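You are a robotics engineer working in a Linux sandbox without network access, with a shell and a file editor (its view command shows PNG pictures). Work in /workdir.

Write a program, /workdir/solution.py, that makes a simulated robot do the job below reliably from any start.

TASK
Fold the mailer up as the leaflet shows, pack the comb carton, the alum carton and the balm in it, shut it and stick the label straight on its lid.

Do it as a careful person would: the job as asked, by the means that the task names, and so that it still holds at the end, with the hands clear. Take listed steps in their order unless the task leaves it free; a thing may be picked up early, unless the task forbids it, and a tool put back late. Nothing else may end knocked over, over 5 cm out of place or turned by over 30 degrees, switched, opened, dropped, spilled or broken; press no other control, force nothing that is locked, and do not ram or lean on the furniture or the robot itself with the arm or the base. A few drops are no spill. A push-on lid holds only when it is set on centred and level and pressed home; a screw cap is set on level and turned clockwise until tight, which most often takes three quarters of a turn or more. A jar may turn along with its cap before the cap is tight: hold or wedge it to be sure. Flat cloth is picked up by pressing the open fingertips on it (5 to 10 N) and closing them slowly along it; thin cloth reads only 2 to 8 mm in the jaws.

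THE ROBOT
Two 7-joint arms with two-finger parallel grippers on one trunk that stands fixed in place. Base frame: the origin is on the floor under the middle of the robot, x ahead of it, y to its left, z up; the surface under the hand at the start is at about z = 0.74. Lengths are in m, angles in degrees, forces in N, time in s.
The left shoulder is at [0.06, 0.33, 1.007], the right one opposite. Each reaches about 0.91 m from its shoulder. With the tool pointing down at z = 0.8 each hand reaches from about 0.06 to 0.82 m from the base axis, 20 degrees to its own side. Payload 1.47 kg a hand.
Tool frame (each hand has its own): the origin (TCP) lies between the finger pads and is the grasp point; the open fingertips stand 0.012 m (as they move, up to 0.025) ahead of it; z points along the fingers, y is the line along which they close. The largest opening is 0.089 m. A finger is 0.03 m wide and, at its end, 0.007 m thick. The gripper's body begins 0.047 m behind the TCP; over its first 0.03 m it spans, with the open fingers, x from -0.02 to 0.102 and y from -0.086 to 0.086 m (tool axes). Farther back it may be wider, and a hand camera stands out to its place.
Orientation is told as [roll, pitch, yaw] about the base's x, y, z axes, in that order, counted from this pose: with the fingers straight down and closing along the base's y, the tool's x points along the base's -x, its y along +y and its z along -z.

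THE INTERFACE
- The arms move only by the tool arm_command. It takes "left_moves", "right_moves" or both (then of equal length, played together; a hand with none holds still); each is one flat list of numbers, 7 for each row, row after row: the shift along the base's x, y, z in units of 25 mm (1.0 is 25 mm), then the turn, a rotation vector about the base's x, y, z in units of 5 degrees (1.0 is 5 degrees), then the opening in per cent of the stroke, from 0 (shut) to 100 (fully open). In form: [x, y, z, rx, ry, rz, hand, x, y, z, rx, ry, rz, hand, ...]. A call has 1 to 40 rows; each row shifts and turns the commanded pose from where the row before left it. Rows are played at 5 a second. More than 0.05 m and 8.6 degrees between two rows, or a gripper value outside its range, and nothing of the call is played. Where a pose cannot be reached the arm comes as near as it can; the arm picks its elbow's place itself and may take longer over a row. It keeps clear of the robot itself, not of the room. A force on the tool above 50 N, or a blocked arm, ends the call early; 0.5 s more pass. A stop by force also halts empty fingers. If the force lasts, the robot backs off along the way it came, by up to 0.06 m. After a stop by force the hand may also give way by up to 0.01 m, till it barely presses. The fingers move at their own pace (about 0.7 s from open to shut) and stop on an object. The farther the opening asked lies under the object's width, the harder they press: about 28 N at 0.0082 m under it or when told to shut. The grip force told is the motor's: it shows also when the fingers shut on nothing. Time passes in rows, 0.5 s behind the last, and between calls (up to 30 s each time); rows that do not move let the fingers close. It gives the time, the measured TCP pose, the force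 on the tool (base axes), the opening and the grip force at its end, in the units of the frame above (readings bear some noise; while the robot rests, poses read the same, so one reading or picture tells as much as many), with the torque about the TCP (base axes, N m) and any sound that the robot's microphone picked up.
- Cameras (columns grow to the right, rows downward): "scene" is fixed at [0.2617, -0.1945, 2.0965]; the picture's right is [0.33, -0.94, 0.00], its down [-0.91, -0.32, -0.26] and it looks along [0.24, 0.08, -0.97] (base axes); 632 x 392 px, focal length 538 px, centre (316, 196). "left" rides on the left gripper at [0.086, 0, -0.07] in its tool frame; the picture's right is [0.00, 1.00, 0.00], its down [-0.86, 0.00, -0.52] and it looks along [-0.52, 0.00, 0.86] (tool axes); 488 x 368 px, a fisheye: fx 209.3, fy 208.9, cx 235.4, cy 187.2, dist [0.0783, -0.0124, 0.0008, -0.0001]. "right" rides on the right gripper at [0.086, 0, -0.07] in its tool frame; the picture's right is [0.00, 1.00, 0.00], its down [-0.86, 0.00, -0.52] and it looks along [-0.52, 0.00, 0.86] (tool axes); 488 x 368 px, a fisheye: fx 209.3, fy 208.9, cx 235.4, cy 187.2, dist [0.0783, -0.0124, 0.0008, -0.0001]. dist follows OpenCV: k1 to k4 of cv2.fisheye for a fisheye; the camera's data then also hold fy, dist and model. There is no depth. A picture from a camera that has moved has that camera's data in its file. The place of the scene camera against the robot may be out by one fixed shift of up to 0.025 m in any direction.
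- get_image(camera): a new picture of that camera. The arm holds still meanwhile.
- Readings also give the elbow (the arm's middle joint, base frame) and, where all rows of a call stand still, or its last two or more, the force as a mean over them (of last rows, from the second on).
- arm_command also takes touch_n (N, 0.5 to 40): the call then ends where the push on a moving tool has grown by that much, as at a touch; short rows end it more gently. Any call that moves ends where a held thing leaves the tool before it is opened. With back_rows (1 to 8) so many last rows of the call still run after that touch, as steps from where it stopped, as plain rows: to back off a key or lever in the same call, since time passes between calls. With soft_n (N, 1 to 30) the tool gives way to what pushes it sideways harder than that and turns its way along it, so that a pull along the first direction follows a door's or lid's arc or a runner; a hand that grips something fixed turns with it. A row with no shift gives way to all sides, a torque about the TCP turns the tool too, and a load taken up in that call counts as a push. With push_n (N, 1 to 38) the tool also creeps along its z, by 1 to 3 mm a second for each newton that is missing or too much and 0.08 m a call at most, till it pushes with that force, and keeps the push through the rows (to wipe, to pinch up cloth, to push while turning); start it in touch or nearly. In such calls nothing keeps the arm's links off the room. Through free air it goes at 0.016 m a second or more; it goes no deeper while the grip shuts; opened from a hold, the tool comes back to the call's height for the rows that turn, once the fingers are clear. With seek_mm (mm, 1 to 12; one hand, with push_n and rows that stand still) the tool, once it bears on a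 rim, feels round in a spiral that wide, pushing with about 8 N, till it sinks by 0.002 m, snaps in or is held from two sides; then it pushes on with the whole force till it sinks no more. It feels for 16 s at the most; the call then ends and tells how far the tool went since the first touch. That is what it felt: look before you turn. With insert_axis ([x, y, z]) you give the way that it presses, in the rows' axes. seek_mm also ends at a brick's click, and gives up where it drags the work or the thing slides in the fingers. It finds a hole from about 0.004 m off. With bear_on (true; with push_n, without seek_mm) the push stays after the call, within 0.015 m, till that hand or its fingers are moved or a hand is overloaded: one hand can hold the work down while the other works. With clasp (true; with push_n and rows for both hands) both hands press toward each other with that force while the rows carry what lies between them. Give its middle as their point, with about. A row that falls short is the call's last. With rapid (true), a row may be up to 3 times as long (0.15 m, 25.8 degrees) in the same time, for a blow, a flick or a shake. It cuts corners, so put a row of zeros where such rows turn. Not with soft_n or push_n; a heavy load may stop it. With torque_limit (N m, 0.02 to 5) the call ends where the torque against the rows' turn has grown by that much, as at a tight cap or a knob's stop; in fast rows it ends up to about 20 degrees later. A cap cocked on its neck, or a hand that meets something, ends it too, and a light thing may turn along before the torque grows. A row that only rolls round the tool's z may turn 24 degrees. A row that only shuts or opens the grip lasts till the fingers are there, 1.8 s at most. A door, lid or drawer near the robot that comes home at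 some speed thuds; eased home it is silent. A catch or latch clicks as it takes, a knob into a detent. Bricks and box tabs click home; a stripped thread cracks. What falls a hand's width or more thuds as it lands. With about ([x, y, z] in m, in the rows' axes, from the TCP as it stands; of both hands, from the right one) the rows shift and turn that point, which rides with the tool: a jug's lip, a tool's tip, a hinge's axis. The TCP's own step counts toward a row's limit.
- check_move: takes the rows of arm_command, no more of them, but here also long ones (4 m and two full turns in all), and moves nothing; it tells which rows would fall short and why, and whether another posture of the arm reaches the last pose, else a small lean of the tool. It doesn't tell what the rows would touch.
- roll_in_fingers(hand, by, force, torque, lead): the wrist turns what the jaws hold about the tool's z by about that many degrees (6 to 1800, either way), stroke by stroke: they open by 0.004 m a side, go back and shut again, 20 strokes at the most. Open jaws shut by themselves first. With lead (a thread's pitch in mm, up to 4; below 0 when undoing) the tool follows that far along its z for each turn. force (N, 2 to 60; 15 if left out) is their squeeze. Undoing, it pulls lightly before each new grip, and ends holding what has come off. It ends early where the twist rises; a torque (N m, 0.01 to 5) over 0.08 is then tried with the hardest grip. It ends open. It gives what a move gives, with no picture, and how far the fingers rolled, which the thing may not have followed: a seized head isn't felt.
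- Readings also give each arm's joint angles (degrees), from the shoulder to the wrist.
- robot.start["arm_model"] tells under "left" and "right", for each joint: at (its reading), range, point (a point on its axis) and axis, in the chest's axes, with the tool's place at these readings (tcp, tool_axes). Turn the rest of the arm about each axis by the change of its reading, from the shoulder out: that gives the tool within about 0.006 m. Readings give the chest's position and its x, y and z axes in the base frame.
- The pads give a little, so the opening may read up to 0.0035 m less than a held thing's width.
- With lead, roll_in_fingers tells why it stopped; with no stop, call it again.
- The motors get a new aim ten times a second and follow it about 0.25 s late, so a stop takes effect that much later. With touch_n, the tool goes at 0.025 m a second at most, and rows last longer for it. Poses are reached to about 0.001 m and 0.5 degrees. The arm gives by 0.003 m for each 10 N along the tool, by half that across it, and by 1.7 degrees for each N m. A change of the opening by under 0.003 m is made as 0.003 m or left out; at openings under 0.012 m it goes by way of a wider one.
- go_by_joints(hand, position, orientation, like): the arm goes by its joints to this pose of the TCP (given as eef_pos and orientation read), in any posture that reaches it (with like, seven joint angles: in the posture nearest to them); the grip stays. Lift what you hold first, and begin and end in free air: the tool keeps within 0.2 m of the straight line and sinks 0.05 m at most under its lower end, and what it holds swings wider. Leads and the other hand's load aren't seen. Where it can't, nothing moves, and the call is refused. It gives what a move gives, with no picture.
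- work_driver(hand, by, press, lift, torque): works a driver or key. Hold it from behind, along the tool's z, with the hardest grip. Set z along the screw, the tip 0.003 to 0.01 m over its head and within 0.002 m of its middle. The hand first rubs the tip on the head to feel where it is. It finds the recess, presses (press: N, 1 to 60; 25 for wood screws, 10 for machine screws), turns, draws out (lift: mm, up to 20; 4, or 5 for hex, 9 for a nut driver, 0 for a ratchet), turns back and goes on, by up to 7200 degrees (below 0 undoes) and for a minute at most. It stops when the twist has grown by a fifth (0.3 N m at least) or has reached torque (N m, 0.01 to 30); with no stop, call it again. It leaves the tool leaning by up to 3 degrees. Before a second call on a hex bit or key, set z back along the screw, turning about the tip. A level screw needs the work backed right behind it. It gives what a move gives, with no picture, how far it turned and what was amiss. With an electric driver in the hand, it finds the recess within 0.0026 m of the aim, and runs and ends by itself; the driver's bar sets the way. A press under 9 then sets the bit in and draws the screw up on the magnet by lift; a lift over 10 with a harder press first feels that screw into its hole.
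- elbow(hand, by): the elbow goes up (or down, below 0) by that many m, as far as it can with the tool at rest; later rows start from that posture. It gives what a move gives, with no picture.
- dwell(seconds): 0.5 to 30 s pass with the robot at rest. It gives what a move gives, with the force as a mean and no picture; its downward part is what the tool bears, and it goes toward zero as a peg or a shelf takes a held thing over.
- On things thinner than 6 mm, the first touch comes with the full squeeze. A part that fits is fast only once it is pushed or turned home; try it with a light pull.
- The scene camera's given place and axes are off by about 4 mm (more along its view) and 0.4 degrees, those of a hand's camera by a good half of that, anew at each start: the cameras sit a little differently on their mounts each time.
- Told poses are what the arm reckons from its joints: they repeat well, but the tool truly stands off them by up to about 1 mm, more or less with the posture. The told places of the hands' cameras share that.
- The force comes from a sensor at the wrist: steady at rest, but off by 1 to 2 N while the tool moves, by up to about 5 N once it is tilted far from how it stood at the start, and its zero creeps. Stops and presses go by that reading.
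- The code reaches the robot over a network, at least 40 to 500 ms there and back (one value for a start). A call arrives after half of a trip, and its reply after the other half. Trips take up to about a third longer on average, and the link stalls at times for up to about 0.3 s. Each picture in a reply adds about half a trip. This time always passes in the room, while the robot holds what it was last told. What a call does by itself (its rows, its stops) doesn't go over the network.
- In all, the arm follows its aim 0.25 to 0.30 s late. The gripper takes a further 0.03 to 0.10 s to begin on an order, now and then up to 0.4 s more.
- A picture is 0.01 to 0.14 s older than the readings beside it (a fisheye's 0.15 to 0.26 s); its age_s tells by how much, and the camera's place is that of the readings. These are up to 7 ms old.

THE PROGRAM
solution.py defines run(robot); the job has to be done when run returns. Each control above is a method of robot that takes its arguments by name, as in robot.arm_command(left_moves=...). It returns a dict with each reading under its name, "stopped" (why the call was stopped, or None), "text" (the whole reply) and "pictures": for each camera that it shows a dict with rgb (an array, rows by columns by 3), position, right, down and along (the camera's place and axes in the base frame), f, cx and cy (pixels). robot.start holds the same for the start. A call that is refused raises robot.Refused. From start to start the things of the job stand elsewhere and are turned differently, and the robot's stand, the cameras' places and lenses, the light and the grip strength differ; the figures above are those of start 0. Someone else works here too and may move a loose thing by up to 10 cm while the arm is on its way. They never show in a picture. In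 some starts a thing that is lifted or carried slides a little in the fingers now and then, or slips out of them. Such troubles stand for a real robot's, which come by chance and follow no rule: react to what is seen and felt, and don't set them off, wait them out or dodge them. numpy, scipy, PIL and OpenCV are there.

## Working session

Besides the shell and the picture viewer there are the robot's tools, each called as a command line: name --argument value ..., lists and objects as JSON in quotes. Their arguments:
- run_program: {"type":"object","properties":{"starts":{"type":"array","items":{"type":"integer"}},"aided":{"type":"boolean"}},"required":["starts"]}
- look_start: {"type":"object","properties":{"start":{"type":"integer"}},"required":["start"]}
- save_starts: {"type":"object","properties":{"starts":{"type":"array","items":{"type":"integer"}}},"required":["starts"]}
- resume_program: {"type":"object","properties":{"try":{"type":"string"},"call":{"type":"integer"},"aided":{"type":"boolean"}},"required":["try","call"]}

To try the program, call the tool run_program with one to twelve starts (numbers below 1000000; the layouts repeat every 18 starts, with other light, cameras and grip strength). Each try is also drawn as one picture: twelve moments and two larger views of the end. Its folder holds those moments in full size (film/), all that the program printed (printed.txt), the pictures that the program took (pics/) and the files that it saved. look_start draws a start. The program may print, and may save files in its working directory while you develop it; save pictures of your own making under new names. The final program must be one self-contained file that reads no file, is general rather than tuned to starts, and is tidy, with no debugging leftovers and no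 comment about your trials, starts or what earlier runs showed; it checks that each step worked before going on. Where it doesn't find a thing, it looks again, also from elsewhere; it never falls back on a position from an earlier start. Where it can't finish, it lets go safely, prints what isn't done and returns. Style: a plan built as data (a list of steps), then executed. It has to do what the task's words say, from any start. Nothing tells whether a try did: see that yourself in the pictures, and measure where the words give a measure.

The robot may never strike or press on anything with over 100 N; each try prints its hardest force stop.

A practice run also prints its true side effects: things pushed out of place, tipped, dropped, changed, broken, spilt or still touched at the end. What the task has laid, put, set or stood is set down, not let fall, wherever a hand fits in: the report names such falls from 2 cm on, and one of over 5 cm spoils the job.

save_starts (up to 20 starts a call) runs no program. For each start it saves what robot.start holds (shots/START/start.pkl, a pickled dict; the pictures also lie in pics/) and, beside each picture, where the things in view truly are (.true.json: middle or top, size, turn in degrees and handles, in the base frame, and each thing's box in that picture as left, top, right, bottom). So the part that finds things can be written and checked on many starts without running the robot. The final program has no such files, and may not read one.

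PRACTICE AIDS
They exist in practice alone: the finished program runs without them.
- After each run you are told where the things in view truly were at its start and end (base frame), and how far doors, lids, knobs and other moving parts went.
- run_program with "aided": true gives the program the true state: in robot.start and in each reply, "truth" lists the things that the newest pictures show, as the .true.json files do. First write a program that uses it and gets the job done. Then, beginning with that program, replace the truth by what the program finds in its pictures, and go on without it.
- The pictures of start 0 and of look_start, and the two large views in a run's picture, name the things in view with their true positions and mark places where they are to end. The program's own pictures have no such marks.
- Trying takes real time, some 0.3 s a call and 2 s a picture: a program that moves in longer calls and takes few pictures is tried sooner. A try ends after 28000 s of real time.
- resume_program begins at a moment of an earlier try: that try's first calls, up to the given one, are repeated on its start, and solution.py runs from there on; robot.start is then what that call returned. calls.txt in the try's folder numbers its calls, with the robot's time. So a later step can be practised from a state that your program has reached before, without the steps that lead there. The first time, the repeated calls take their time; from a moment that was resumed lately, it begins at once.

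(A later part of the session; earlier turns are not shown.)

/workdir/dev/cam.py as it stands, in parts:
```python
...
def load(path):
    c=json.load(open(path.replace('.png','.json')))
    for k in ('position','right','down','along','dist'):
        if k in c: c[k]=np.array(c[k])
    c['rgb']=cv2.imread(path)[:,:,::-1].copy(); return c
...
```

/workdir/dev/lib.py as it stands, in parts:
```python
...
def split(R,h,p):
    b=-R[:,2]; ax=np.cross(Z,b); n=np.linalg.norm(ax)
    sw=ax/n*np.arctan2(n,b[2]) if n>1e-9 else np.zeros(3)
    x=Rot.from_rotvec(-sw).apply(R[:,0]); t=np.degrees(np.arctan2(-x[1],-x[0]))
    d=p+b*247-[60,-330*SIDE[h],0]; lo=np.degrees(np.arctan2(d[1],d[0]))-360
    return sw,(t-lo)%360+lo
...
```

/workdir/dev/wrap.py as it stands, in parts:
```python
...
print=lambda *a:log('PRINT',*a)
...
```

```bash
cd /workdir/dev; cat wrap.py; cat mock.py; ./brief 062 200; ls; ls s | head -50
```

```text
# ======== dev wrapper
import pickle as _pk, base64 as _b64, traceback as _tb, time as _time, sys as _sys
_LOG=open('log.txt','w')
def log(*a): _LOG.write(' '.join(map(str,a))+'\n'); _LOG.flush()
print=lambda *a:log('PRINT',*a)
def _r(v,n=0): return str(np.round(np.asarray(v,float),n).tolist() if n else np.round(np.asarray(v,float)).astype(int).tolist()).replace(' ','')
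_N={'front':('fw','mailer front wall'),'back':('bw','mailer back wall'),'lid':('l','mailer lid'),'flap':('tf','mailer tuck flap')}
for _s,_w in ((-1,'left'),(1,'right')):
    for _k,_a,_n in (('front ear','fe','front ear'),('back ear','be','back ear'),('wing','lw','lid wing'),('outer','ow','outer wall'),('top','wt','wall top'),('inner','iw','inner wall')): _N[_k,_s]=(_w[0]+_a,f'mailer {_w} {_n}')
class _Spy:
    def __init__(s,r,n): s._r=r; s.n=n; s.T={}; s.at={}; s.Refused=r.Refused; s.start=r.start; s.take(r.start); s.last=r.start
    def take(s,r):
        for t in r.get('truth',[]): s.T[t['name']]=t; s.at[t['name']]=s.n
    def __getattr__(s,k):
        f=getattr(s._r,k)
        def g(**kw):
            s.n+=1; r=f(**kw); s.take(r); s.last={**s.last,**r}
            if VERB>1 and k=='arm_command': log('   ',s.n,*[f"{h.name[0]}{_r(JOB.box.local(h.tips()),1)}F{_r(JOB.box.R.T@h.force)}" for h in [setattr(JOB.rig,'reply',{**JOB.rig.reply,**r})][:0]+list(JOB.hands.values())],{a:b for a,b in kw.items() if a in('push_n','touch_n')} or '','M' if 'now the measured' in r['text'] else '')
            if r.get('heard'): log('   heard',r['heard'],'at',s.n)
            if r.get('stopped'): log('   stop',s.n,r['stopped'][:90])
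            return r
        return g
def _say(job):
    r=SPY.last
    for h in job.hands.values(): log('    ',h.name[0],_r(h.pose.p),_r(r[h.name+'_orientation']),'F',_r(h.force),'w',round(h.pose.w,1),'q',_r(r[h.name+'_joint angles']))
    log('    ',[l[:230] for l in r['text'].split('\n') if l.strip() and not l.startswith(('left_','right_','time','chest','left j','right j','stopped'))])
def _cmp(job,tag='',full=False,est=None):
    m=SPY.T.get('mailer'); e=est or job.mailer
    if not m: return log(' ',SPY.n,tag,_r([e['x'],e['y'],e['yaw']]))
    d=np.array([e['x']-m['centre'][0]*1000,e['y']-m['centre'][1]*1000,wrap(e['yaw']-m['yaw'])]); o=[]
    for k,(a,n) in _N.items():
        if n in SPY.T and SPY.at[n]>=SPY.n-2:
            t=SPY.T[n]['now']
            if abs(t-e.get(k,0))>(4 if k in('front','back','lid') else 10) or abs(t-_SH.get(k,0))>(6 if not full else 2): o.append(f"{a}={t:.0f}/{e.get(k,0):.0f}"); _SH[k]=t
    if o or full or np.abs(d[:2]).max()>1.6 or abs(d[2])>1.1 or m['tilt']>1: log(' ',SPY.n,tag,_r([e['x'],e['y'],e['yaw']]),'err',_r(d,1),*o,*([f"tilt{m['tilt']}"] if m['tilt']>1 else []))
    _ERR.append(np.abs(d))
_SH={}; _ERR=[]
def _dump(job):
    d={k:v for k,v in job.__dict__.items() if k in('mailer','folds','cameras','room','feeder')}; d['lifted']=set(job.lifted)
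    d=dict(d,cameras={k:c.__dict__ for k,c in job.cameras.items()},room=job.room and {k:((v.clip(-254,254)/2).round().astype(np.int8)) for k,v in job.room.__dict__.items() if k!='grid'},feeder=job.feeder and job.feeder.__dict__,
           goods={g.name:f and f.__dict__ for g,f in job.goods.items()},hands={s:dict(holds=h.holds,carries=h.carries and tuple(h.carries),zero=h.zero,aim=tuple(h.aim)) for s,h in job.hands.items()})
    return _pk.loads(_pk.dumps(d))
def _new(c,d): o=c.__new__(c); o.__dict__.update(d); return o
def _load(job,d):
    d=dict(d); H=d.pop('hands'); G=d.pop('goods'); job.__dict__.update(d)
    job.cameras={k:_new(Camera,v) for k,v in d['cameras'].items()}; job.room=_new(Room,{**{k:v.astype(float)*(2 if v.dtype==np.int8 else 1) for k,v in d['room'].items()},'grid':Grid(550,0,450,750,4)}); job.feeder=d['feeder'] and _new(Frame,d['feeder'])
    job.goods={g:G[g.name] and _new(Frame,G[g.name]) for g in GOODS if g.name in G}
    job.lifted=set(d.get('lifted',()))
    for g in GOODS:
        if g.name in d.get('packed',()): job.goods.pop(g)
    for s,h in job.hands.items(): h.__dict__.update(H[s]); h.aim=Pose(*h.aim); h.carries=h.carries and Pose(*h.carries)
_look=Job.look
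def _look2(job,*a,**k):
    before=dict(mailer=dict(job.mailer),folds=dict(job.folds),args=a,cameras={k:c.__dict__ for k,c in job.cameras.items()})
    try: return _look(job,*a,**k)
    finally:
        _LOOKS.append(dict(before,n=SPY.n,after=dict(job.mailer),T={k:v for k,v in SPY.T.items() if SPY.at[k]>=SPY.n-1},eyes=[v.told_eye for v in job.views]))
        c,d=agreement(MAILER,job.mailer,job.views); _cmp(job,f'look {c}/{d}',c<60 or d>c/8)
Job.look=_look2; _LOOKS=[]
_need=need
def need(c,m):
    if not c: log('  NEED',SPY.n,m,'<',*[f'{f.name}:{(f.line or "")[:0]}{f.lineno}' for f in _tb.extract_stack()[-5:-1]]); _say(JOB)
    _need(c,m)
def _trace(name,after):
    f=globals()[name]
    def g(*a,**k): r=f(*a,**k); after(r,*a); return r
    globals()[name]=g
def _ferr(f,n,k):
    t=SPY.T.get(n)
    return None if f is None else _r([*(f.origin[:2]-np.array(t['centre'][:2])*1000),(f.yaw-t['yaw']+k/2)%k-k/2]) if t else _r([*f.origin[:2],f.yaw])
_trace('find_good',lambda r,g,*a:log('  found',g.name[:4],_ferr(r,g.name,180 if g!=BALM else 1)) if VERB else 0)
_trace('find_feeder',lambda r,*a:log('  found label',_ferr(r,'label',360)))
_trace('set_aside',lambda r,job,g,a:log('  aside',g.name,_r(job.goods[g].origin[:2])))
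_trace('steer',lambda r,job,s,c,route:log('  steer',s,c,'to',_r(route[-1]),'via',_r(route[len(route)//3]),'got',_r([job.mailer[k] for k in('x','y','yaw')])))
def tr(tag,*extra): _cmp(JOB,tag+' '+' '.join(map(str,extra))+' '+' '.join(h.name[0].upper()+_r(JOB.box.R.T@h.force) for h in JOB.hands.values() if np.linalg.norm(h.force)>2.5),True)
def pk(tag,*extra): SPY.get_image(camera='scene'); m=SPY.T['mailer']; tr(tag,*extra,'T',_r([m['centre'][0]*1000,m['centre'][1]*1000,m['yaw']],1))
def run(robot):
    global SPY,JOB
    SPY=_Spy(robot,OFFSET); states={}; T0=_time.time()
    if STATE:
        import zlib
        job=JOB=Job.__new__(Job); job.rig=Rig(SPY); job.hands=dict(zip(SIDES,job.rig.hands)); job.views=[]; _load(job,_pk.loads(zlib.decompress(_b64.b64decode(STATE))))
    else: job=JOB=Job(SPY)
    try:
        for i,step in list(enumerate(PLAN))[FIRST:LAST]:
            states[i]=(SPY.n,_dump(job)); n0=SPY.n
            if VERB: log('==',i,step.aim,'@',SPY.n)
            ok=carry_out(job,step); _cmp(job,f'<{i} {step.action.__name__} @{n0}',True)
            if i==0: log('  mounts',*[_r(c.mount,2) for c in job.cameras.values()],'stations',*[_r(best_place(job.room,s)[:2]) for s in STATIONS])
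            if not ok: log('FAILED',i,step.aim); break
        else: states[i+1]=(SPY.n,_dump(job)); log('END',SPY.n,'t',round(SPY.last['time']),'max err',_r(np.max(_ERR,0),1) if _ERR else '')
    except Exception: log(_tb.format_exc()[-900:])
    log('wall',_time.strftime('%H:%M',_time.gmtime(T0)),_time.strftime('%H:%M',_time.gmtime()),'cpu',round(_time.process_time()))
    _pk.dump(dict(states=states,looks=_LOOKS),open('dev.pkl','wb'))
"""kinematic dry run of solution.py: mock.py starts.. ; reports reach, joint limits and nearness to feeder/leaflet/other arm"""
import sys,os,pickle,json,numpy as np,runpy,traceback,collections
sys.path.insert(0,'/workdir/dev'); import geo
from scipy.spatial.transform import Rotation as Rot
import warnings,tempfile; warnings.simplefilter('ignore'); os.chdir(tempfile.mkdtemp()); G={}; exec(compile(open('/workdir/solution.py').read(),'solution.py','exec'),G)
D=np.diag([-1.,1,-1]); ARM={h:geo.Arm(h) for h in('left','right')}
class Mock:
    class Refused(Exception): pass
    def __init__(s,n):
        s.start=pickle.load(open(f'/workdir/shots/{n}/start.pkl','rb')); s.T={}; s.W=collections.OrderedDict(); s.calls=0; s.t=0; s.pics=0
        for c in ('scene','left','right'):
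            for t in json.load(open(f'/workdir/shots/{n}/pics/000_{c}.true.json'))['things']: s.T[t['name']]=t
        s.p={h:np.array(s.start[h+'_eef_pos']) for h in ARM}; s.R={h:Rot.from_euler('xyz',s.start[h+'_orientation'],degrees=True).as_matrix()@D for h in ARM}
        s.q={h:np.array(s.start[h+'_joint angles']) for h in ARM}; s.w={h:88.8 for h in ARM}; s.F={h:np.zeros(3) for h in ARM}
    def warn(s,k,v):
        f=[x.name for x in traceback.extract_stack() if x.filename=='solution.py' and x.name not in('g','go','move','call','run','carry_out','shift','<lambda>','_look2')]; k='/'.join(f[-3:])+' '+k; s.W[k]=max(s.W.get(k,-1e9),round(v))
    def caps(s,h):
        p,R,P,Ax=ARM[h].fk(s.q[h]); top=p-R[:,2]*0.247; k=P[4]+Ax[4]*np.dot(P[3]-P[4],Ax[4])*0.55
        return np.vstack([np.c_[np.linspace(a,b,6),[r]*6] for a,b,r in [(P[1],P[3],.065),(P[3],k,.06),(k,P[4],.05),(P[4],top,.058),(top,p-R[:,2]*0.15,.045)]])
    def check(s,h):
        q,e=ARM[h].ik(s.p[h],s.R[h],s.q[h],20); s.q[h]=q
        if e>1.5e-3: q,e=ARM[h].ik(s.p[h],s.R[h],q,60); s.q[h]=q
        if e>2e-3: s.warn(h[0]+' IK j'+str(np.minimum(q-ARM[h].lim[:,0],ARM[h].lim[:,1]-q).argmin()+1),e*1000)
        C=geo.cloud(s.w[h])[0][::5]@s.R[h].T+s.p[h]*1000
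        t=s.T['label']; L=G['Frame'](t['centre'][0]*1000,t['centre'][1]*1000,t['yaw']).local(C); d=np.max([abs(L[:,0])-60,abs(L[:,1]-61)-59,L[:,2]-75],0).min()
        if d<5: s.warn(h[0]+' feeder',5-d)
        job=G.get('JOB')
        if job and job.room is not None:
            for z0 in (0,50,100,150):
                k=(C[:,2]-740>=z0)&(C[:,2]-740<z0+50)&(C[:,0]>600)&(C[:,1]>-200)
                if k.any() and job.room.grid.at(job.room.clear,C[k]-np.outer(C[k,2]-740,[.55,0,0])).min()<5: s.warn(h[0]+' leaflet',z0)
        if C[:,2].min()<737: s.warn(h[0]+' table',740-C[:,2].min())
        a,c=s.caps('left'),s.caps('right'); d=1000*(np.linalg.norm(a[:,None,:3]-c[None,:,:3],axis=2)-a[:,None,3]-c[None,:,3]).min()
        if d<5: s.warn('arms',5-d)
        if job and job.mailer.get('back',0)>20 and any(f.name in('fly',) for f in traceback.extract_stack()):
            M=G['MAILER']; C=geo.cloud(s.w[h])[0][::3]@s.R[h].T+s.p[h]*1000
            for (n,R,t,f) in zip(M.panels,*M.placed(job.mailer),M.faces):
                d=(((C-t)@R)@f[:,:3].T-f[:,3]).max(1).min()
                if d<3: s.warn(f'{h[0]} hits {n}',3-d)
    def reply(s,**k):
        s.calls+=1; r=dict(stopped=None,text='',time=s.t,**k); job=G.get('JOB')
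        for h in ARM:
            w=s.w[h]; fr=[f for f in traceback.extract_stack()]; names=[f.name for f in fr]
            fs=[f for f,_ in traceback.walk_stack(sys._getframe()) if f.f_code.co_name in('pick_up','pack','set_aside')]
            if fs and h=='left' and w==0 and (job.hands[-1].carries or 'grip' in names and 'pick_up' in names): w=fs[0].f_locals['good'].width-1
            elif w==0 and ('grip_front_wall' in names or 'crease_flap' in names): w=2.5
            elif w==0 and ('roll_side' in names or 'crease_wing' in names): w=9.5
            r.update({h+'_eef_pos':s.p[h].tolist(),h+'_orientation':Rot.from_matrix(s.R[h]@D).as_euler('xyz',degrees=True).tolist(),h+'_opening':w/1000,h+'_contact_force':s.F[h].tolist(),h+'_joint angles':s.q[h].tolist(),h+'_elbow':ARM[h].fk(s.q[h])[2][3].tolist(),h+'_gripper_force':0})
        return r
    def arm_command(s,left_moves=None,right_moves=None,push_n=None,insert_axis=None,**k):
        rows={h:np.reshape(m,(-1,7)) for h,m in(('left',left_moves),('right',right_moves)) if m}
        for i in range(len(next(iter(rows.values())))):
            s.t+=.2
            for h,m in rows.items():
                r=m[i]; assert np.linalg.norm(r[:3])<=2.001 and np.linalg.norm(r[3:6])<=1.72 and 0<=r[6]<=100,r
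                s.p[h]=s.p[h]+r[:3]*.025; s.R[h]=Rot.from_rotvec(r[3:6]*5,degrees=True).as_matrix()@s.R[h]; s.w[h]=r[6]*.888; s.F[h]=-np.array(insert_axis)*push_n if push_n else np.zeros(3)
                if np.abs(r[:6]).max()>1e-6: s.check(h)
        return s.reply()
    def go_by_joints(s,hand,position,orientation,like):
        s.p[hand]=np.array(position); s.R[hand]=Rot.from_euler('xyz',orientation,degrees=True).as_matrix()@D; s.q[hand]=ARM[hand].ik(s.p[hand],s.R[hand],like)[0]; return s.reply()
    def elbow(s,hand,by):
        d=s.p[hand]-s.R[hand][:,2]*.247-[.06,.33 if hand=='left' else -.33,0]; q=s.q[hand].copy(); q[6]+=0; q[0]=np.degrees(np.arctan2(d[1],d[0])); q[2]=0
        q,e=ARM[hand].ik(s.p[hand],s.R[hand],q)
        if e<1e-3: s.q[hand]=q
        return s.reply()
    def dwell(s,**k): return s.reply()
    def get_image(s,camera): s.pics+=1; return s.reply(pictures=s.start['pictures'])
F=lambda t:G['Frame'](t['centre'][0]*1000,t['centre'][1]*1000,t['yaw'])
def look(job,*unsure,**k):
    for n in unsure: job.folds.setdefault(n,{'back':24,'front':17}.get(n,0))
    R.pics+=2; job.mailer.update(job.folds); job.views=job.views or []
G['Job'].look=look
def find_good(g,*a,**k): return G['JOB'].goods.get(g) or F(R.T[g.name])
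G['find_good']=find_good; G['find_feeder']=lambda *a:F(R.T['label']); G['find_label']=lambda v,near,*a,**k:near; G['agreement']=lambda *a:(300,0)
G['Hand'].bear=lambda s,f:None; G['lies_in_box']=lambda *a:True; G['pk']=G['tr']=lambda *a:0
def search(shape,state,*a,**k):
    m=R.T['mailer']; return dict(x=m['centre'][0]*1000,y=m['centre'][1]*1000,yaw=m['yaw']) if shape is G['MAILER'] else state
G['search']=search; G['fit']=lambda shape,state,views,slack,*a,**k:(dict(state),{n:.1 for n in slack}); G['_cmp']=lambda *a,**k:0
if os.path.exists('/workdir/dev/mock_extra.py'): exec(open('/workdir/dev/mock_extra.py').read())
for n in map(int,sys.argv[1:]):
    R=Mock(n); G['_LOG'].seek(0); G['_LOG'].truncate(); G['run'](R)
    L=[l.strip() for l in open('log.txt') if not l.startswith(('==','     '))and not l.strip().startswith(('found','drag'))]
    print(f'#{n} calls {R.calls} pics {R.pics} rows {R.t*5:.0f}',' ; '.join(L).replace('mounts [0.0,0.0,0.0,0.0,0.0,0.0] [0.0,0.0,0.0,0.0,0.0,0.0] ','')[-700:]); 
    if R.W: print('     ',', '.join(f'{k}={v}' for k,v in R.W.items()))
# 062_start18 L0
lay the label on the lid: a hand fell short of its pose.
lay the label on the lid: a hand fell short of its pose.
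press the label down: a hand fell short of its pose.
press the label down: the label is not on the lid.
press the label down: the label is not on the lid.
FAILED 23 press the label down
wall 18:04 19:01 cpu 131
# 062_start19 L1
fold the front wall up: a hand fell short of its pose.
fold the front wall up: a hand fell short of its pose.
fold the front wall up: a hand fell short of its pose.
FAILED 6 fold the front wall up
wall 18:03 18:18 cpu 62
# 062_start21 L3
start the back wall's crease: the back wall stayed flat.
start the front wall's crease: the mailer does not look as expected.
start the front wall's crease: the finger did not get under the front wall.
start the front wall's crease: the finger did not get under the front wall.
FAILED 5 start the front wall's crease
wall 18:04 18:23 cpu 95
# 062_start22 L4
lay the mailer square to the robot: the load slipped from the fingers.
fold the front wall up: a hand fell short of its pose.
fold the front wall up: a hand fell short of its pose.
fold the front wall up: a hand fell short of its pose.
FAILED 6 fold the front wall up
wall 18:04 18:22 cpu 91
# 062_start23 L5
pack the comb carton: the mailer does not look as expected.
pack the comb carton: the mailer does not look as expected.
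pack the comb carton: the mailer does not look as expected.
FAILED 15 pack the comb carton
wall 18:03 18:39 cpu 109
# 062_start24 L6
fold the front wall up: the front wall sprang back.
fold the front wall up: a hand fell short of its pose.
fold the front wall up: a hand fell short of its pose.
FAILED 6 fold the front wall up
wall 18:04 18:18 cpu 46
# 062_start26 L8
  735 stuck [-1.7,7.3,0.0] 1.6  [412,90,-99] err [-0.4,0.5,-0.0] l=52/91 tf=50/88
END 735 t 1036 max err [7.2,2.9,5.3]
wall 18:04 18:43 cpu 107
# 062_start27 L9
pack the alum carton: the load slipped from the fingers.
  799 stuck [20.8,3.4,0.0] -0.5  [419,112,-95] err [0.5,0.8,0.3] l=92/86
END 799 t 1290 max err [7.2,2.5,5.7]
wall 18:03 18:49 cpu 113
# 062_start29 L11
start the back wall's crease: the back wall stayed flat.
fold the back wall up: stopped in row 4 (right hand): the force on the tool passed its limit at 50 N (the readings are from after the stop); the commanded pose is now the measured one.
make room for the front wall: the mailer does not look as expected.
start the front wall's crease: the finger did not get under the front wall.
start the front wall's crease: the front wall stayed flat.
start the front wall's crease: the finger did not get under the front wall.
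FAILED 5 start the front wall's crease
wall 18:04 18:20 cpu 82
# 062_start30 L12
make room for the front wall: the mailer does not look as expected.
make room for the front wall: the mailer does not look as expected.
make room for the front wall: the mailer does not look as expected.
FAILED 4 make room for the front wall
wall 18:04 18:14 cpu 64
# 062_start33 L15
lay the label on the lid: a hand fell short of its pose.
  774 stuck [22.2,2.9,0.0] -5.8  [482,-3,-93] err [1.0,-1.1,0.6]
END 774 t 1215 max err [8.4,3.1,6.8]
wall 18:04 18:48 cpu 128
# 062_start34 L16
start the back wall's crease: the back wall stayed flat.
make room for the front wall: the mailer does not look as expected.
start the front wall's crease: the finger did not get under the front wall.
start the front wall's crease: the finger did not get under the front wall.
start the front wall's crease: the finger did not get under the front wall.
FAILED 5 start the front wall's crease
wall 18:03 18:20 cpu 69
brief
cam.py
chk.py
dv.py
ed.py
geo.py
last
lib.py
mk
mock.py
old
py
s
sheet
src
st1.py
st2.py
st3.py
st4.py
st5.py
st6.py
st7.py
wrap.py
e.py
e1.py
t.py
```

```bash
cd /workdir/dev; for s in 21 30 34 29; do echo "## $s"; cut -c1-170 /workdir/runs/062_start$s/log.txt | grep -v "^     " | head -32; done
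```

```text
## 21
  found label [2,-1,0]
  38 <0 survey @0 [442,86,113] err [0.9,-0.4,-0.1]
  mounts [3.15,2.11,-6.2,0.17,-0.06,-0.17] [1.17,1.06,0.03,0.05,0.0,0.05] stations [315,70] [455,45] [405,75]
   stop 50 stopped in row 1 (left hand): the force on the tool changed by as much as was asked; the c
  aside alum carton [364,394]
  aside balm [452,370]
   stop 80 stopped in row 3 (left hand): the held thing left the tool; the commanded pose is now the 
  86 steered [-186.6,-0.3,-0.0] L[-3,2,5] [320,69,-88] err [0.8,-0.9,-0.4]
  90 steered [-186.7,-0.5,-0.0] L[1,1,4] [316,69,-90] err [0.4,-1.3,-0.5]
  steer -1 -1 to [315,70,270] via [358,118,113] got [316,69,-90]
  95 <1 bring_to @38 [316,69,-89] err [1.0,-0.8,-0.4]
  101 look 310/2 [317,71,-90] err [1.7,0.9,-0.6]
  NEED 125 the back wall stayed flat < <module>:74 run:1870 carry_out:1763 start_back_wall:1162
PRINT Trying to start the back wall's crease: the back wall stayed flat.
  137 look 370/0 [314,70,-90] err [-0.3,0.5,-0.2] tilt3
  142 look 264/0 [314,72,-90] err [0.2,1.7,-0.4] l=8/7 tilt3
  166 look 160/4 [313,71,-90] err [0.2,0.2,-0.0] bw=12/15 rlw=7/0
  166 <2 start_back_wall @95 [313,71,-90] err [0.2,0.2,-0.0]
  179 look 141/0 [314,71,-90] err [0.8,0.1,-0.5] l=22/16
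  187 look 31/0 [315,70,-89] err [1.8,-0.8,-0.3] l=22/16
  195 look 123/2 [306,72,-92] err [0.6,-0.8,-0.1] bw=19/66 l=60/16
  195 <3 fold_back_wall @166 [306,72,-92] err [0.6,-0.8,-0.1] bw=19/66 l=60/16
   stop 196 stopped in row 1 (left hand): the held thing left the tool; the commanded pose is now the 
  206 look 163/5 [306,71,-92] err [0.9,-1.7,0.3] bw=19/65 l=60/16
  218 look 137/22 [445,48,-86] err [1.5,-0.4,0.0] bw=21/52 l=60/14
  218 steered [189.0,-2.5,0.3] R[-1,-2,3] [445,48,-86] err [1.5,-0.4,0.0] bw=21/52 l=60/14
  222 look 130/24 [456,45,-90] err [0.9,0.2,-0.1] bw=21/54 l=60/12
  222 steered [189.6,-2.6,0.1] R[0,1,2] [456,45,-90] err [0.9,0.2,-0.1] bw=21/54 l=60/12
  steer 1 -1 to [455,45,-90] via [420,59,-92] got [456,45,-90]
  227 look 166/24 [456,45,-90] err [1.0,-0.4,-0.2] bw=21/55 l=60/10
  227 <4 bring_to @195 [456,45,-90] err [1.0,-0.4,-0.2] bw=21/55 l=60/10
  241 tipped T [455.0,45.0,-90.0]  [455,45,-90] err [0.5,-0.4,-0.3] l=60/10
## 30
  found label [1,0,0]
  38 <0 survey @0 [351,31,-83] err [1.0,-0.1,-0.5]
  mounts [-0.57,1.3,-6.11,-0.19,-0.34,0.13] [-0.59,1.45,-2.47,0.01,-0.25,-0.14] stations [370,50] [480,50] [465,75]
  aside comb carton [528,474]
  70 look 253/1 [368,50,-89] err [0.7,-1.9,0.5]
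  70 steered [184.6,-1.9,-0.2] R[-2,1,3] [368,50,-89] err [0.7,-1.9,0.5]
  steer 1 -1 to [370,50,-90] via [360,60,-87] got [368,50,-89]
  75 <1 bring_to @38 [368,51,-88] err [0.7,-0.9,0.5]
  107 look 222/2 [365,51,-89] err [0.3,-0.9,-0.3] bw=10/12
  107 <2 start_back_wall @75 [365,51,-89] err [0.3,-0.9,-0.3]
  119 look 111/4 [366,52,-89] err [1.0,-0.1,-0.2] bw=21/34 l=13/4
  128 look 48/0 [366,51,-89] err [1.0,-1.4,-0.3] l=13/4
  136 look 137/4 [366,51,-89] err [0.9,-1.3,-0.4] bw=32/76 l=58/4
  136 <3 fold_back_wall @107 [366,51,-89] err [0.9,-1.3,-0.4] bw=32/76 l=58/4
   stop 137 stopped in row 1 (left hand): the held thing left the tool; the commanded pose is now the 
  145 look 169/3 [366,51,-89] err [1.6,-0.6,-0.3] bw=32/76 l=58/4
   stop 151 stopped in row 4 (left hand): the force on the tool changed by as much as was asked; the c
  154 look 131/25 [385,49,-90] err [1.7,-1.8,0.2] bw=31/76 l=57/4
  154 steered [-187.0,-1.8,1.4] L[0,2,4] [385,49,-90] err [1.7,-1.8,0.2] bw=31/76 l=57/4
  steer -1 -1 to [480,50,-90] via [423,50,-90] got [385,49,-90]
  159 look 170/27 [385,50,-90] err [1.6,-1.1,0.2] bw=31/76 l=57/4
  165 look 162/26 [385,50,-90] err [1.6,-1.1,0.3] bw=31/76 l=57/4
   stop 173 stopped in row 4 (left hand): the force on the tool changed by as much as was asked; the c
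  176 look 104/31 [390,50,-89] err [3.0,-1.1,0.6] bw=31/76 l=57/4
PRINT Trying to make room for the front wall: the mailer does not look as expected.
  184 look 208/70 [390,50,-89] err [3.0,-1.1,0.6]
  189 look 140/38 [390,50,-89] err [3.0,-1.1,0.6] bw=31/76 l=57/4
PRINT Trying to make room for the front wall: the mailer does not look as expected.
  196 look 208/69 [390,50,-89] err [3.0,-1.1,0.6]
  201 look 142/38 [390,50,-89] err [3.0,-1.1,0.6] bw=31/76 l=57/4
PRINT Trying to make room for the front wall: the mailer does not look as expected.
  208 look 207/67 [390,50,-89] err [3.0,-1.1,0.6]
## 34
  found label [0,3,-1]
  38 <0 survey @0 [336,136,-108] err [-0.2,2.2,-0.1]
  mounts [0.02,2.55,-0.41,0.17,-0.11,0.02] [-1.37,0.94,-3.97,-0.28,0.13,-0.07] stations [390,95] [495,80] [465,120]
  52 steered [-184.6,0.5,0.1] L[-2,-1,4] [391,96,-90] err [0.3,1.4,0.4]
  steer -1 -1 to [390,95,-90] via [363,116,-99] got [391,96,-90]
  57 <1 bring_to @38 [391,95,-90] err [0.2,0.0,0.4]
  73 look 167/2 [391,97,-90] err [-1.0,2.8,0.4]
  86 look 211/4 [390,95,-90] err [0.0,0.4,-0.4] l=8/5
  NEED 86 the back wall stayed flat < <module>:74 run:1870 carry_out:1763 start_back_wall:1162
PRINT Trying to start the back wall's crease: the back wall stayed flat.
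  98 look 338/0 [388,97,-91] err [-1.5,2.3,0.3] tilt4
  103 look 261/0 [388,98,-91] err [-1.6,2.6,0.2] tilt4
  115 look 164/3 [390,97,-91] err [-0.4,1.7,0.3]
  127 look 198/4 [389,97,-90] err [-0.6,2.5,0.7] bw=13/15 l=16/10 rlw=6/0
  127 <2 start_back_wall @57 [389,97,-90] err [-0.6,2.5,0.7] l=16/10
  139 look 167/1 [390,96,-90] err [-0.4,0.2,-0.0] bw=19/21
  147 look 44/0 [389,95,-90] err [-0.8,-1.3,-0.1] bw=19/37 l=19/15
  155 look 135/9 [390,95,-90] err [-0.2,-1.0,0.0] bw=30/86 l=61/15
  155 <3 fold_back_wall @127 [390,95,-90] err [-0.2,-1.0,0.0] bw=30/86 l=61/15
   stop 156 stopped in row 1 (left hand): the held thing left the tool; the commanded pose is now the 
  164 look 161/9 [390,97,-90] err [-0.2,1.2,0.1] bw=30/86 l=61/15
  172 look 77/61 [495,80,-90] err [10.0,2.0,3.0] bw=27/86 l=59/15
PRINT Trying to make room for the front wall: the mailer does not look as expected.
  182 look 214/8 [485,80,-93] err [-0.3,1.7,-0.3]
  189 look 159/26 [485,81,-93] err [-0.0,2.8,-0.1] bw=27/86 l=59/15
  199 look 123/18 [493,81,-90] err [0.2,4.0,0.2] bw=27/86 l=59/15
  199 steered [186.5,-0.2,0.3] R[0,-4,6] [493,81,-90] err [0.2,4.0,0.2] bw=27/86 l=59/15
  steer 1 1 to [495,80,-90] via [490,80,-92] got [493,81,-90]
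  204 look 159/25 [494,80,-90] err [-0.5,2.6,0.1] bw=27/86 l=59/15
  204 <4 bring_to @155 [494,80,-90] err [-0.5,2.6,0.1] bw=27/86 l=59/15
  210 look 255/9 [494,79,-90] err [-0.4,1.9,0.2]
  216 tipped T [494.0,77.0,-90.0]  [494,79,-90] err [-0.4,1.9,0.2] l=59/15
## 29
  found label [1,0,0]
  38 <0 survey @0 [450,84,-123] err [-0.7,0.4,-0.4]
  mounts [0.26,3.22,-5.09,-0.17,0.11,-0.23] [1.82,-0.64,-4.2,0.22,0.21,-0.56] stations [435,30] [480,25] [465,60]
   stop 50 stopped in row 1 (left hand): the force on the tool changed by as much as was asked; the c
  aside alum carton [372,334]
   stop 65 stopped in row 1 (left hand): the force on the tool changed by as much as was asked; the c
  aside balm [468,334]
  73 look 318/0 [449,84,-123] err [-1.6,-0.4,-0.2]
   stop 78 stopped in row 3 (left hand): the held thing left the tool; the commanded pose is now the 
  83 look 255/2 [432,30,-91] err [-0.2,-2.5,0.4]
  83 steered [-186.7,0.0,0.6] L[-2,-1,7] [432,30,-91] err [-0.2,-2.5,0.4]
  steer -1 -1 to [435,30,-90] via [443,57,-107] got [432,30,-91]
  88 look 311/3 [430,30,-91] err [-0.1,-1.9,0.3]
  88 <1 bring_to @38 [430,30,-91] err [-0.1,-1.9,0.3]
  105 look 180/5 [429,32,-91] err [-1.6,0.9,0.2]
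  NEED 118 the back wall stayed flat < <module>:74 run:1870 carry_out:1763 start_back_wall:1162
PRINT Trying to start the back wall's crease: the back wall stayed flat.
  130 look 345/0 [428,31,-92] err [-1.0,-1.2,-0.6] tilt4
  135 look 274/0 [429,33,-92] err [-0.1,0.5,-1.0] tilt4
  159 look 219/4 [427,33,-92] err [-0.7,1.0,-0.3] bw=15/17
  159 <2 start_back_wall @88 [427,33,-92] err [-0.7,1.0,-0.3] rlw=5/0
   stop 161 stopped in row 4 (right hand): the force on the tool passed its limit at 50 N (the reading
  NEED 161 stopped in row 4 (right hand): the force on the tool passed its limit at 50 N (the readings are from after the stop); the commanded pose is now the measured on
PRINT Trying to fold the back wall up: stopped in row 4 (right hand): the force on the tool passed its limit at 50 N (the readings are from after the stop); the commanded
  174 look 274/21 [429,32,-92] err [-1.0,-0.4,-0.3] tilt16
  181 look 146/1 [428,32,-92] err [-2.5,0.3,-0.3] bw=15/2 l=12/9 tilt16
  197 look 169/1 [429,31,-92] err [-0.5,-0.4,0.1] bw=23/25
  206 look 52/0 [428,29,-92] err [-0.7,-1.7,-0.1] l=14/10
  214 look 138/1 [429,29,-92] err [-0.2,-1.7,0.1] bw=32/98 l=58/10
  214 <3 fold_back_wall @159 [429,29,-92] err [-0.2,-1.7,0.1] bw=32/98 l=58/10
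   stop 215 stopped in row 1 (left hand): the held thing left the tool; the commanded pose is now the 
  223 look 185/3 [428,30,-92] err [-0.5,-0.6,0.2] bw=32/100 l=58/10
```

View /workdir/start0/pics/000_scene.png

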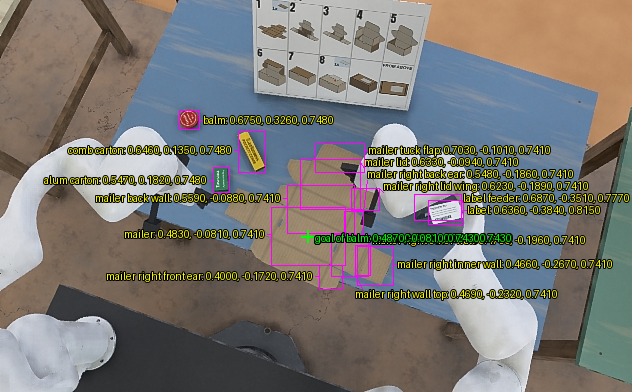

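```bash
cd /workdir/dev; cat > s/t.py <<'E'
from dv import *
for d in sorted(glob.glob('/workdir/runs/0[56]*')):
    try: P=pickle.load(open(d+'/dev.pkl','rb'))
    except Exception: continue
    if 'looks' not in P or not isinstance(P.get('states'),dict): continue
    S={i:v[0] for i,v in P['states'].items()}
    if 2 not in S: continue
    o=[]
    for l in P['looks']:
        if S[2]<l['n']<=S.get(4,1e9):
            g=lambda k:(l['T'].get(k) or {}).get('now',float('nan'))
            b,c=g('mailer back wall'),g('mailer lid')
            if b>1 or c>1: o.append(f"{b:.0f}/{c:.0f}")
    print(d.split('/')[-1],'L',int(d.split('start')[-1])%18,*o)
E
./py s/t.py; ls /workdir/runs | tail -32 | tr '\n' ' '
```

```text
050_start3 L 3
051_start17 L 17 15/nan 64/1
051_start3 L 3 14/-1 64/1
052_start17 L 17 14/nan 64/1
060_start0 L 0
060_start11 L 11
060_start15 L 15
060_start2 L 2 14/nan 28/1 64/1
060_start3 L 3
060_start9 L 9
061_start15 L 15
062_start18 L 0 14/nan 64/1
062_start19 L 1 12/nan 26/6 26/6 64/9
062_start21 L 3 3/nan 3/8 3/9 12/nan nan/22 nan/22 19/60
062_start22 L 4 14/nan 64/1
062_start23 L 5 10/7 nan/11 nan/11 62/12
062_start24 L 6 14/nan 64/1
062_start26 L 8 14/nan 64/1
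062_start27 L 9 14/nan 64/1
062_start29 L 11 4/nan 4/5 4/6 15/nan 15/12 23/14 nan/14 32/58
062_start30 L 12 10/nan 21/13 nan/13 32/58
062_start33 L 15 14/nan 64/1
062_start34 L 16 3/8 4/8 4/8 13/16 19/19 19/19 30/61
049_start3 050_start3 051_start17 051_start3 052_start17 052_start3 053_start17 054_start17 055_start17 056_start17 057_start17 058_start17 059_start17 060_start0 060_start11 060_start15 060_start2 060_start3 060_start9 061_start15 062_start18 062_start19 062_start21 062_start22 062_start23 062_start24 062_start26 062_start27 062_start29 062_start30 062_start33 062_start34 
```

```bash
cd /workdir/dev; grep -A6 "NEED" /workdir/runs/062_start18/log.txt | cut -c1-420 | head -24; echo; grep -A4 "NEED" /workdir/runs/062_start33/log.txt | cut -c1-420 | head; echo;  grep -A4 "NEED" /workdir/runs/062_start22/log.txt | cut -c1-420 | sed -n 6,11p; for s in 18 23 26 27 33; do echo "#$s"; grep "heard\|pinched\|roll_side" /workdir/runs/062_start$s/log.txt | cut -c1-190; done
```

```text
  NEED 781 a hand fell short of its pose < fly:789 go:727 move:659 play:677
     l [458,198,1014] [0,-15,-90] F [0,0,0] w 0.0 q [10,-14,1,125,16,67,94]
     r [448,-65,890] [64,8,-36] F [0,0,0] w 0.3 q [-58,-90,92,161,156,95,-175]
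     ["right hand out of reach, approached as far as the arm can: row 4 (row 4: the arm would meet the robot's body; short by 0.01 m and 8.0 degrees)"]
PRINT Trying to lay the label on the lid: a hand fell short of its pose.
  NEED 782 a hand fell short of its pose < shift:730 go:727 move:659 play:677
     l [458,198,1014] [0,-15,-90] F [0,0,0] w 0.0 q [10,-14,1,125,16,67,94]
     r [448,-65,890] [64,8,-36] F [0,1,0] w 0.3 q [-58,-89,92,161,156,95,-175]
     ["right hand out of reach, approached as far as the arm can: row 1 (row 1: the arm would meet the robot's body; short by 0.03 m and 0.0 degrees)"]
  788 look 181/0 [478,3,-94] err [0.4,0.9,0.2] rwt=72/86 riw=83/94
  NEED 790 a hand fell short of its pose < fly:789 go:727 move:659 play:677
     l [458,198,1014] [0,-15,-90] F [0,0,0] w 0.0 q [10,-14,1,125,16,67,94]
     r [445,-64,894] [63,7,-37] F [-1,1,1] w 0.3 q [-56,-88,89,161,152,92,-175]
     ["right hand out of reach, approached as far as the arm can: row 32 (row 32: the arm would meet the robot's body; short by 0.006 m and 8.0 degrees)"]
PRINT Trying to lay the label on the lid: a hand fell short of its pose.
  NEED 791 a hand fell short of its pose < shift:730 go:727 move:659 play:677
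     l [458,198,1014] [0,-15,-90] F [0,0,0] w 0.0 q [10,-14,1,125,16,67,94]
     r [442,-69,898] [63,7,-37] F [-1,1,0] w 0.3 q [-56,-88,88,162,151,94,-175]
     ["right hand out of reach, approached as far as the arm can: row 1 (row 1: the arm would meet the robot's body; short by 0.023 m and 0.0 degrees)"]
  797 look 180/0 [478,3,-94] err [0.3,1.0,0.2] rwt=72/86 riw=83/94
  805 look 158/0 [480,2,-94] err [1.6,0.4,0.4] l=79/91 tf=98/88 rwt=72/86 riw=83/94
  805 held [1.9,-4.0,0.0] 0.4  [480,2,-94] err [1.6,0.4,0.4] l=79/91 tf=98/88 rwt=72/86 riw=83/94
--
  NEED 829 a hand fell short of its pose < dab:1598 go:727 move:659 play:677

  NEED 721 a hand fell short of its pose < fly:789 go:727 move:659 play:677
     l [464,197,1013] [0,-15,-90] F [0,0,0] w 0.0 q [12,-13,-1,124,16,66,95]
     r [451,-65,890] [64,6,-40] F [0,0,0] w 0.3 q [-55,-88,92,161,156,88,-175]
     ["right hand out of reach, approached as far as the arm can: row 4 (row 4: the arm would meet the robot's body; short by 0.008 m and 7.0 degrees)"]
PRINT Trying to lay the label on the lid: a hand fell short of its pose.
  NEED 722 a hand fell short of its pose < shift:730 go:727 move:659 play:677
     l [464,197,1013] [0,-15,-90] F [0,0,0] w 0.0 q [12,-13,-1,124,16,66,95]
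     r [447,-70,892] [64,6,-40] F [0,0,0] w 0.3 q [-55,-87,91,162,155,89,-176]
     ["right hand out of reach, approached as far as the arm can: row 1 (row 1: the arm would meet the robot's body; short by 0.024 m and 0.0 degrees)"]
  736 look 190/0 [485,1,-98] err [1.7,-1.4,-0.6]

--
  NEED 279 a hand fell short of its pose < fly:790 go:727 move:659 play:677
     l [473,151,763] [0,-12,-82] F [-3,1,22] w 66.7 q [18,16,4,137,24,23,98]
     r [355,-66,935] [-53,-7,107] F [-1,0,0] w 0.0 q [-4,-42,48,173,-32,-16,162]
     ["right hand out of reach, approached as far as the arm can: row 2 (row 2: the arm would meet the robot's body; short by 0.009 m and 0.0 degrees)"]
PRINT Trying to fold the front wall up: a hand fell short of its pose.
#18
  474 pinched 9.1 L[4,0,-2] R[-3,0,4] [473,2,-91] err [1.4,-0.4,-0.0] lfe=89/82 lbe=89/80 low=90/50 lwt=71/55 liw=109/50
   heard click at 478
  489 <12 roll_side @460 [473,2,-91] err [-0.4,2.1,-0.0]
  518 pinched 9.1 L[2,0,3] R[-2,1,-3] [473,0,-91] err [-0.9,1.0,0.0] rfe=89/82 rbe=89/82 row=90/50 rwt=70/55 riw=110/50
  532 <13 roll_side @489 [473,1,-91] err [-0.7,-0.1,-0.0] rwt=70/86 riw=108/94
#23
  422 pinched 9.6 L[1,1,-3] R[-1,-1,2] [500,109,-92] err [1.0,-0.7,-0.3] lfe=89/82 lbe=89/82 low=90/50 lwt=70/55 liw=110/50
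   heard click at 426
  435 <12 roll_side @408 [500,109,-92] err [0.7,-0.5,0.1]
  463 pinched 9.6 L[2,0,4] R[-2,1,-3] [502,108,-93] err [1.9,1.2,0.1] rfe=89/74 rbe=89/82 row=90/50 rwt=71/55 riw=109/50
   heard click at 468
  478 <13 roll_side @435 [502,108,-93] err [1.0,-1.1,0.0]
#26
  391 pinched 9.2 L[2,0,-4] R[-2,-1,4] [406,89,-90] err [0.5,-2.0,-0.4] lfe=89/80 lbe=89/82 low=90/50 lwt=70/55 liw=110/50
   heard click at 395
  404 <12 roll_side @377 [406,88,-90] err [0.0,0.4,-0.3]
  433 pinched 9.2 L[2,0,5] R[-3,1,-2] [407,87,-91] err [-0.4,0.5,0.1] rfe=89/85 rbe=89/80 row=90/50 rwt=71/55 riw=109/50
   heard click at 438
  448 <13 roll_side @404 [407,88,-91] err [-0.4,-0.3,-0.0]
#27
  424 pinched 9.2 L[2,0,-2] [404,106,-90] err [0.9,-1.4,0.4] lfe=89/82 lbe=89/80 low=90/50 lwt=71/55 liw=109/50
   heard click at 428
  437 <12 roll_side @410 [403,106,-89] err [0.5,0.1,0.6]
  470 pinched 9.2 L[1,-1,4] R[-1,1,-3] [405,107,-90] err [1.4,0.8,0.3] rfe=89/82 rbe=89/82 row=90/50 rwt=71/55 riw=109/50
   heard click at 474
  485 <13 roll_side @437 [405,107,-90] err [0.7,1.1,0.4]
#33
  407 pinched 9.299999999999999 L[2,0,-4] R[-2,0,3] [470,0,-90] err [0.4,-1.1,-0.3] lfe=89/80 lbe=89/82 low=90/50 lwt=70/55 liw=110/50
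   heard click at 412
  421 <12 roll_side @393 [470,-2,-90] err [0.5,-0.8,-0.2]
  450 pinched 9.299999999999999 L[1,0,4] R[-2,0,-3] [473,-1,-91] err [1.0,0.5,0.4] rfe=89/75 rbe=89/82 row=90/50 rwt=70/55 riw=110/50
   heard click at 455
  465 <13 roll_side @421 [474,-1,-91] err [1.5,-0.6,0.2]
```

```bash
cd /workdir/dev; sed -n '/<17 pack/,$p' /workdir/runs/062_start26/log.txt | cut -c1-200; sed -n '/<17 pack/,/<21/p' /workdir/runs/062_start27/log.txt | cut -c1-200; ls /workdir/runs/062_start26/ /workdir/runs/062_start26/film; sed -n 639,672p /workdir/runs/062_start26/calls.txt | cut -c1-150
```

```text
  550 <17 pack @528 [413,87,-97] err [-0.2,-1.6,-0.1]
  578 look 147/0 [415,90,-97] err [0.5,0.7,0.3] tf=63/66
  578 <18 crease_flap @550 [415,90,-97] err [0.5,0.7,0.3]
   stop 604 stopped in row 30 (left hand): the held thing left the tool; the commanded pose is now the
  606 wing 7.2 R[3,-2,22] [415,90,-97] err [-0.2,-0.0,-0.2] llw=172/0
  608 <19 crease_wing @578 [415,90,-97] err [-0.2,-0.0,-0.2] llw=97/102
   stop 609 stopped in row 1 (right hand): the held thing left the tool; the commanded pose is now the
  637 wing 6.7 L[-1,-1,21] R[4,-2,0] [416,90,-96] err [0.6,0.1,0.5] rlw=172/0
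  639 <20 crease_wing @608 [416,90,-96] err [0.6,0.1,0.5] rlw=94/102
   stop 643 stopped in row 1 (left hand): the held thing left the tool; the commanded pose is now the 
  683 look 154/0 [420,91,-95] err [-0.2,-0.3,0.0] l=48/91 tf=50/88
  683 <21 shut_lid @639 [420,91,-95] err [-0.2,-0.3,0.0] l=48/91 tf=50/88
  found label [1,-1,-1]
  687 label grasp 20 0  [420,91,-95] err [-0.2,-0.3,0.0] l=48/91 tf=50/88
  700 look 100/0 [421,90,-95] err [0.5,-0.7,0.1] l=53/91 tf=50/88
  700 held [-0.0,-0.9,0.0] -2.5  [421,90,-95] err [0.5,-0.7,0.1] l=53/91 tf=50/88
  708 <22 lay_label @683 [421,90,-95] err [0.5,0.3,0.1] l=69/91 tf=50/88
  735 look 140/0 [412,90,-99] err [-0.4,0.5,-0.0] l=52/91 tf=50/88
  735 stuck [-1.7,7.3,0.0] 1.6  [412,90,-99] err [-0.4,0.5,-0.0] l=52/91 tf=50/88
  735 <23 press_label @708 [412,90,-99] err [-0.4,0.5,-0.0] l=52/91 tf=50/88
END 735 t 1036 max err [7.2,2.9,5.3]
wall 18:04 18:43 cpu 107
  609 <17 pack @587 [414,109,-95] err [1.2,-0.8,-0.1]
  637 look 130/0 [415,112,-94] err [0.7,1.0,0.9] tf=64/66
  637 <18 crease_flap @609 [415,112,-94] err [0.7,1.0,0.9]
  648 look 192/0 [416,110,-94] err [2.2,-0.9,0.8]
  657 look 156/0 [417,110,-94] err [2.5,-0.7,0.9]
  665 wing 6.8 L[-3,-1,0] R[3,-1,23] [416,112,-95] err [1.3,0.3,0.3] llw=172/0
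  667 <19 crease_wing @637 [416,112,-95] err [1.3,0.3,0.3] llw=102/102
   stop 668 stopped in row 1 (right hand): the held thing left the tool; the commanded pose is now the
  696 wing 7.1000000000000005 L[-2,-2,23] R[2,-2,0] [416,112,-95] err [0.8,1.5,0.2] rlw=172/0
  698 <20 crease_wing @667 [416,112,-95] err [-0.2,1.5,0.2] rlw=95/102
   stop 702 stopped in row 1 (left hand): the held thing left the tool; the commanded pose is now the 
  746 look 179/0 [417,112,-95] err [0.3,1.1,0.5] l=92/86 tf=88/89
  746 <21 shut_lid @698 [417,112,-95] err [0.3,1.1,0.5] l=92/86
/workdir/runs/062_start26/:
calls.txt
dev.pkl
film
film.png
log.txt
pics
printed.txt
solution.py

/workdir/runs/062_start26/film:
00_0s.png
01_35s.png
02_76s.png
03_113s.png
04_164s.png
05_234s.png
06_367s.png
07_509s.png
08_663s.png
09_777s.png
10_911s.png
11_1036s.png
639 904.3 s arm_command
640 905.7 s arm_command
641 910.7 s go_by_joints
642 911.5 s arm_command
643 912.4 s arm_command
644 913.6 s arm_command
645 914.7 s arm_command
646 915.7 s arm_command
647 921.0 s go_by_joints
648 922.2 s arm_command
649 923.2 s dwell
650 923.3 s get_image
651 923.4 s get_image
652 925.3 s arm_command
653 926.1 s arm_command
654 926.9 s arm_command
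655 927.8 s arm_command
656 928.6 s arm_command
657 929.6 s dwell
658 929.9 s get_image
659 930.0 s get_image
660 933.4 s go_by_joints
661 934.5 s arm_command
662 935.5 s dwell
663 935.6 s get_image
664 935.7 s get_image
665 940.1 s arm_command
666 945.1 s arm_command
667 948.8 s arm_command
668 950.4 s arm_command
669 951.8 s arm_command
670 953.0 s arm_command
671 953.8 s arm_command
672 954.6 s arm_command
```

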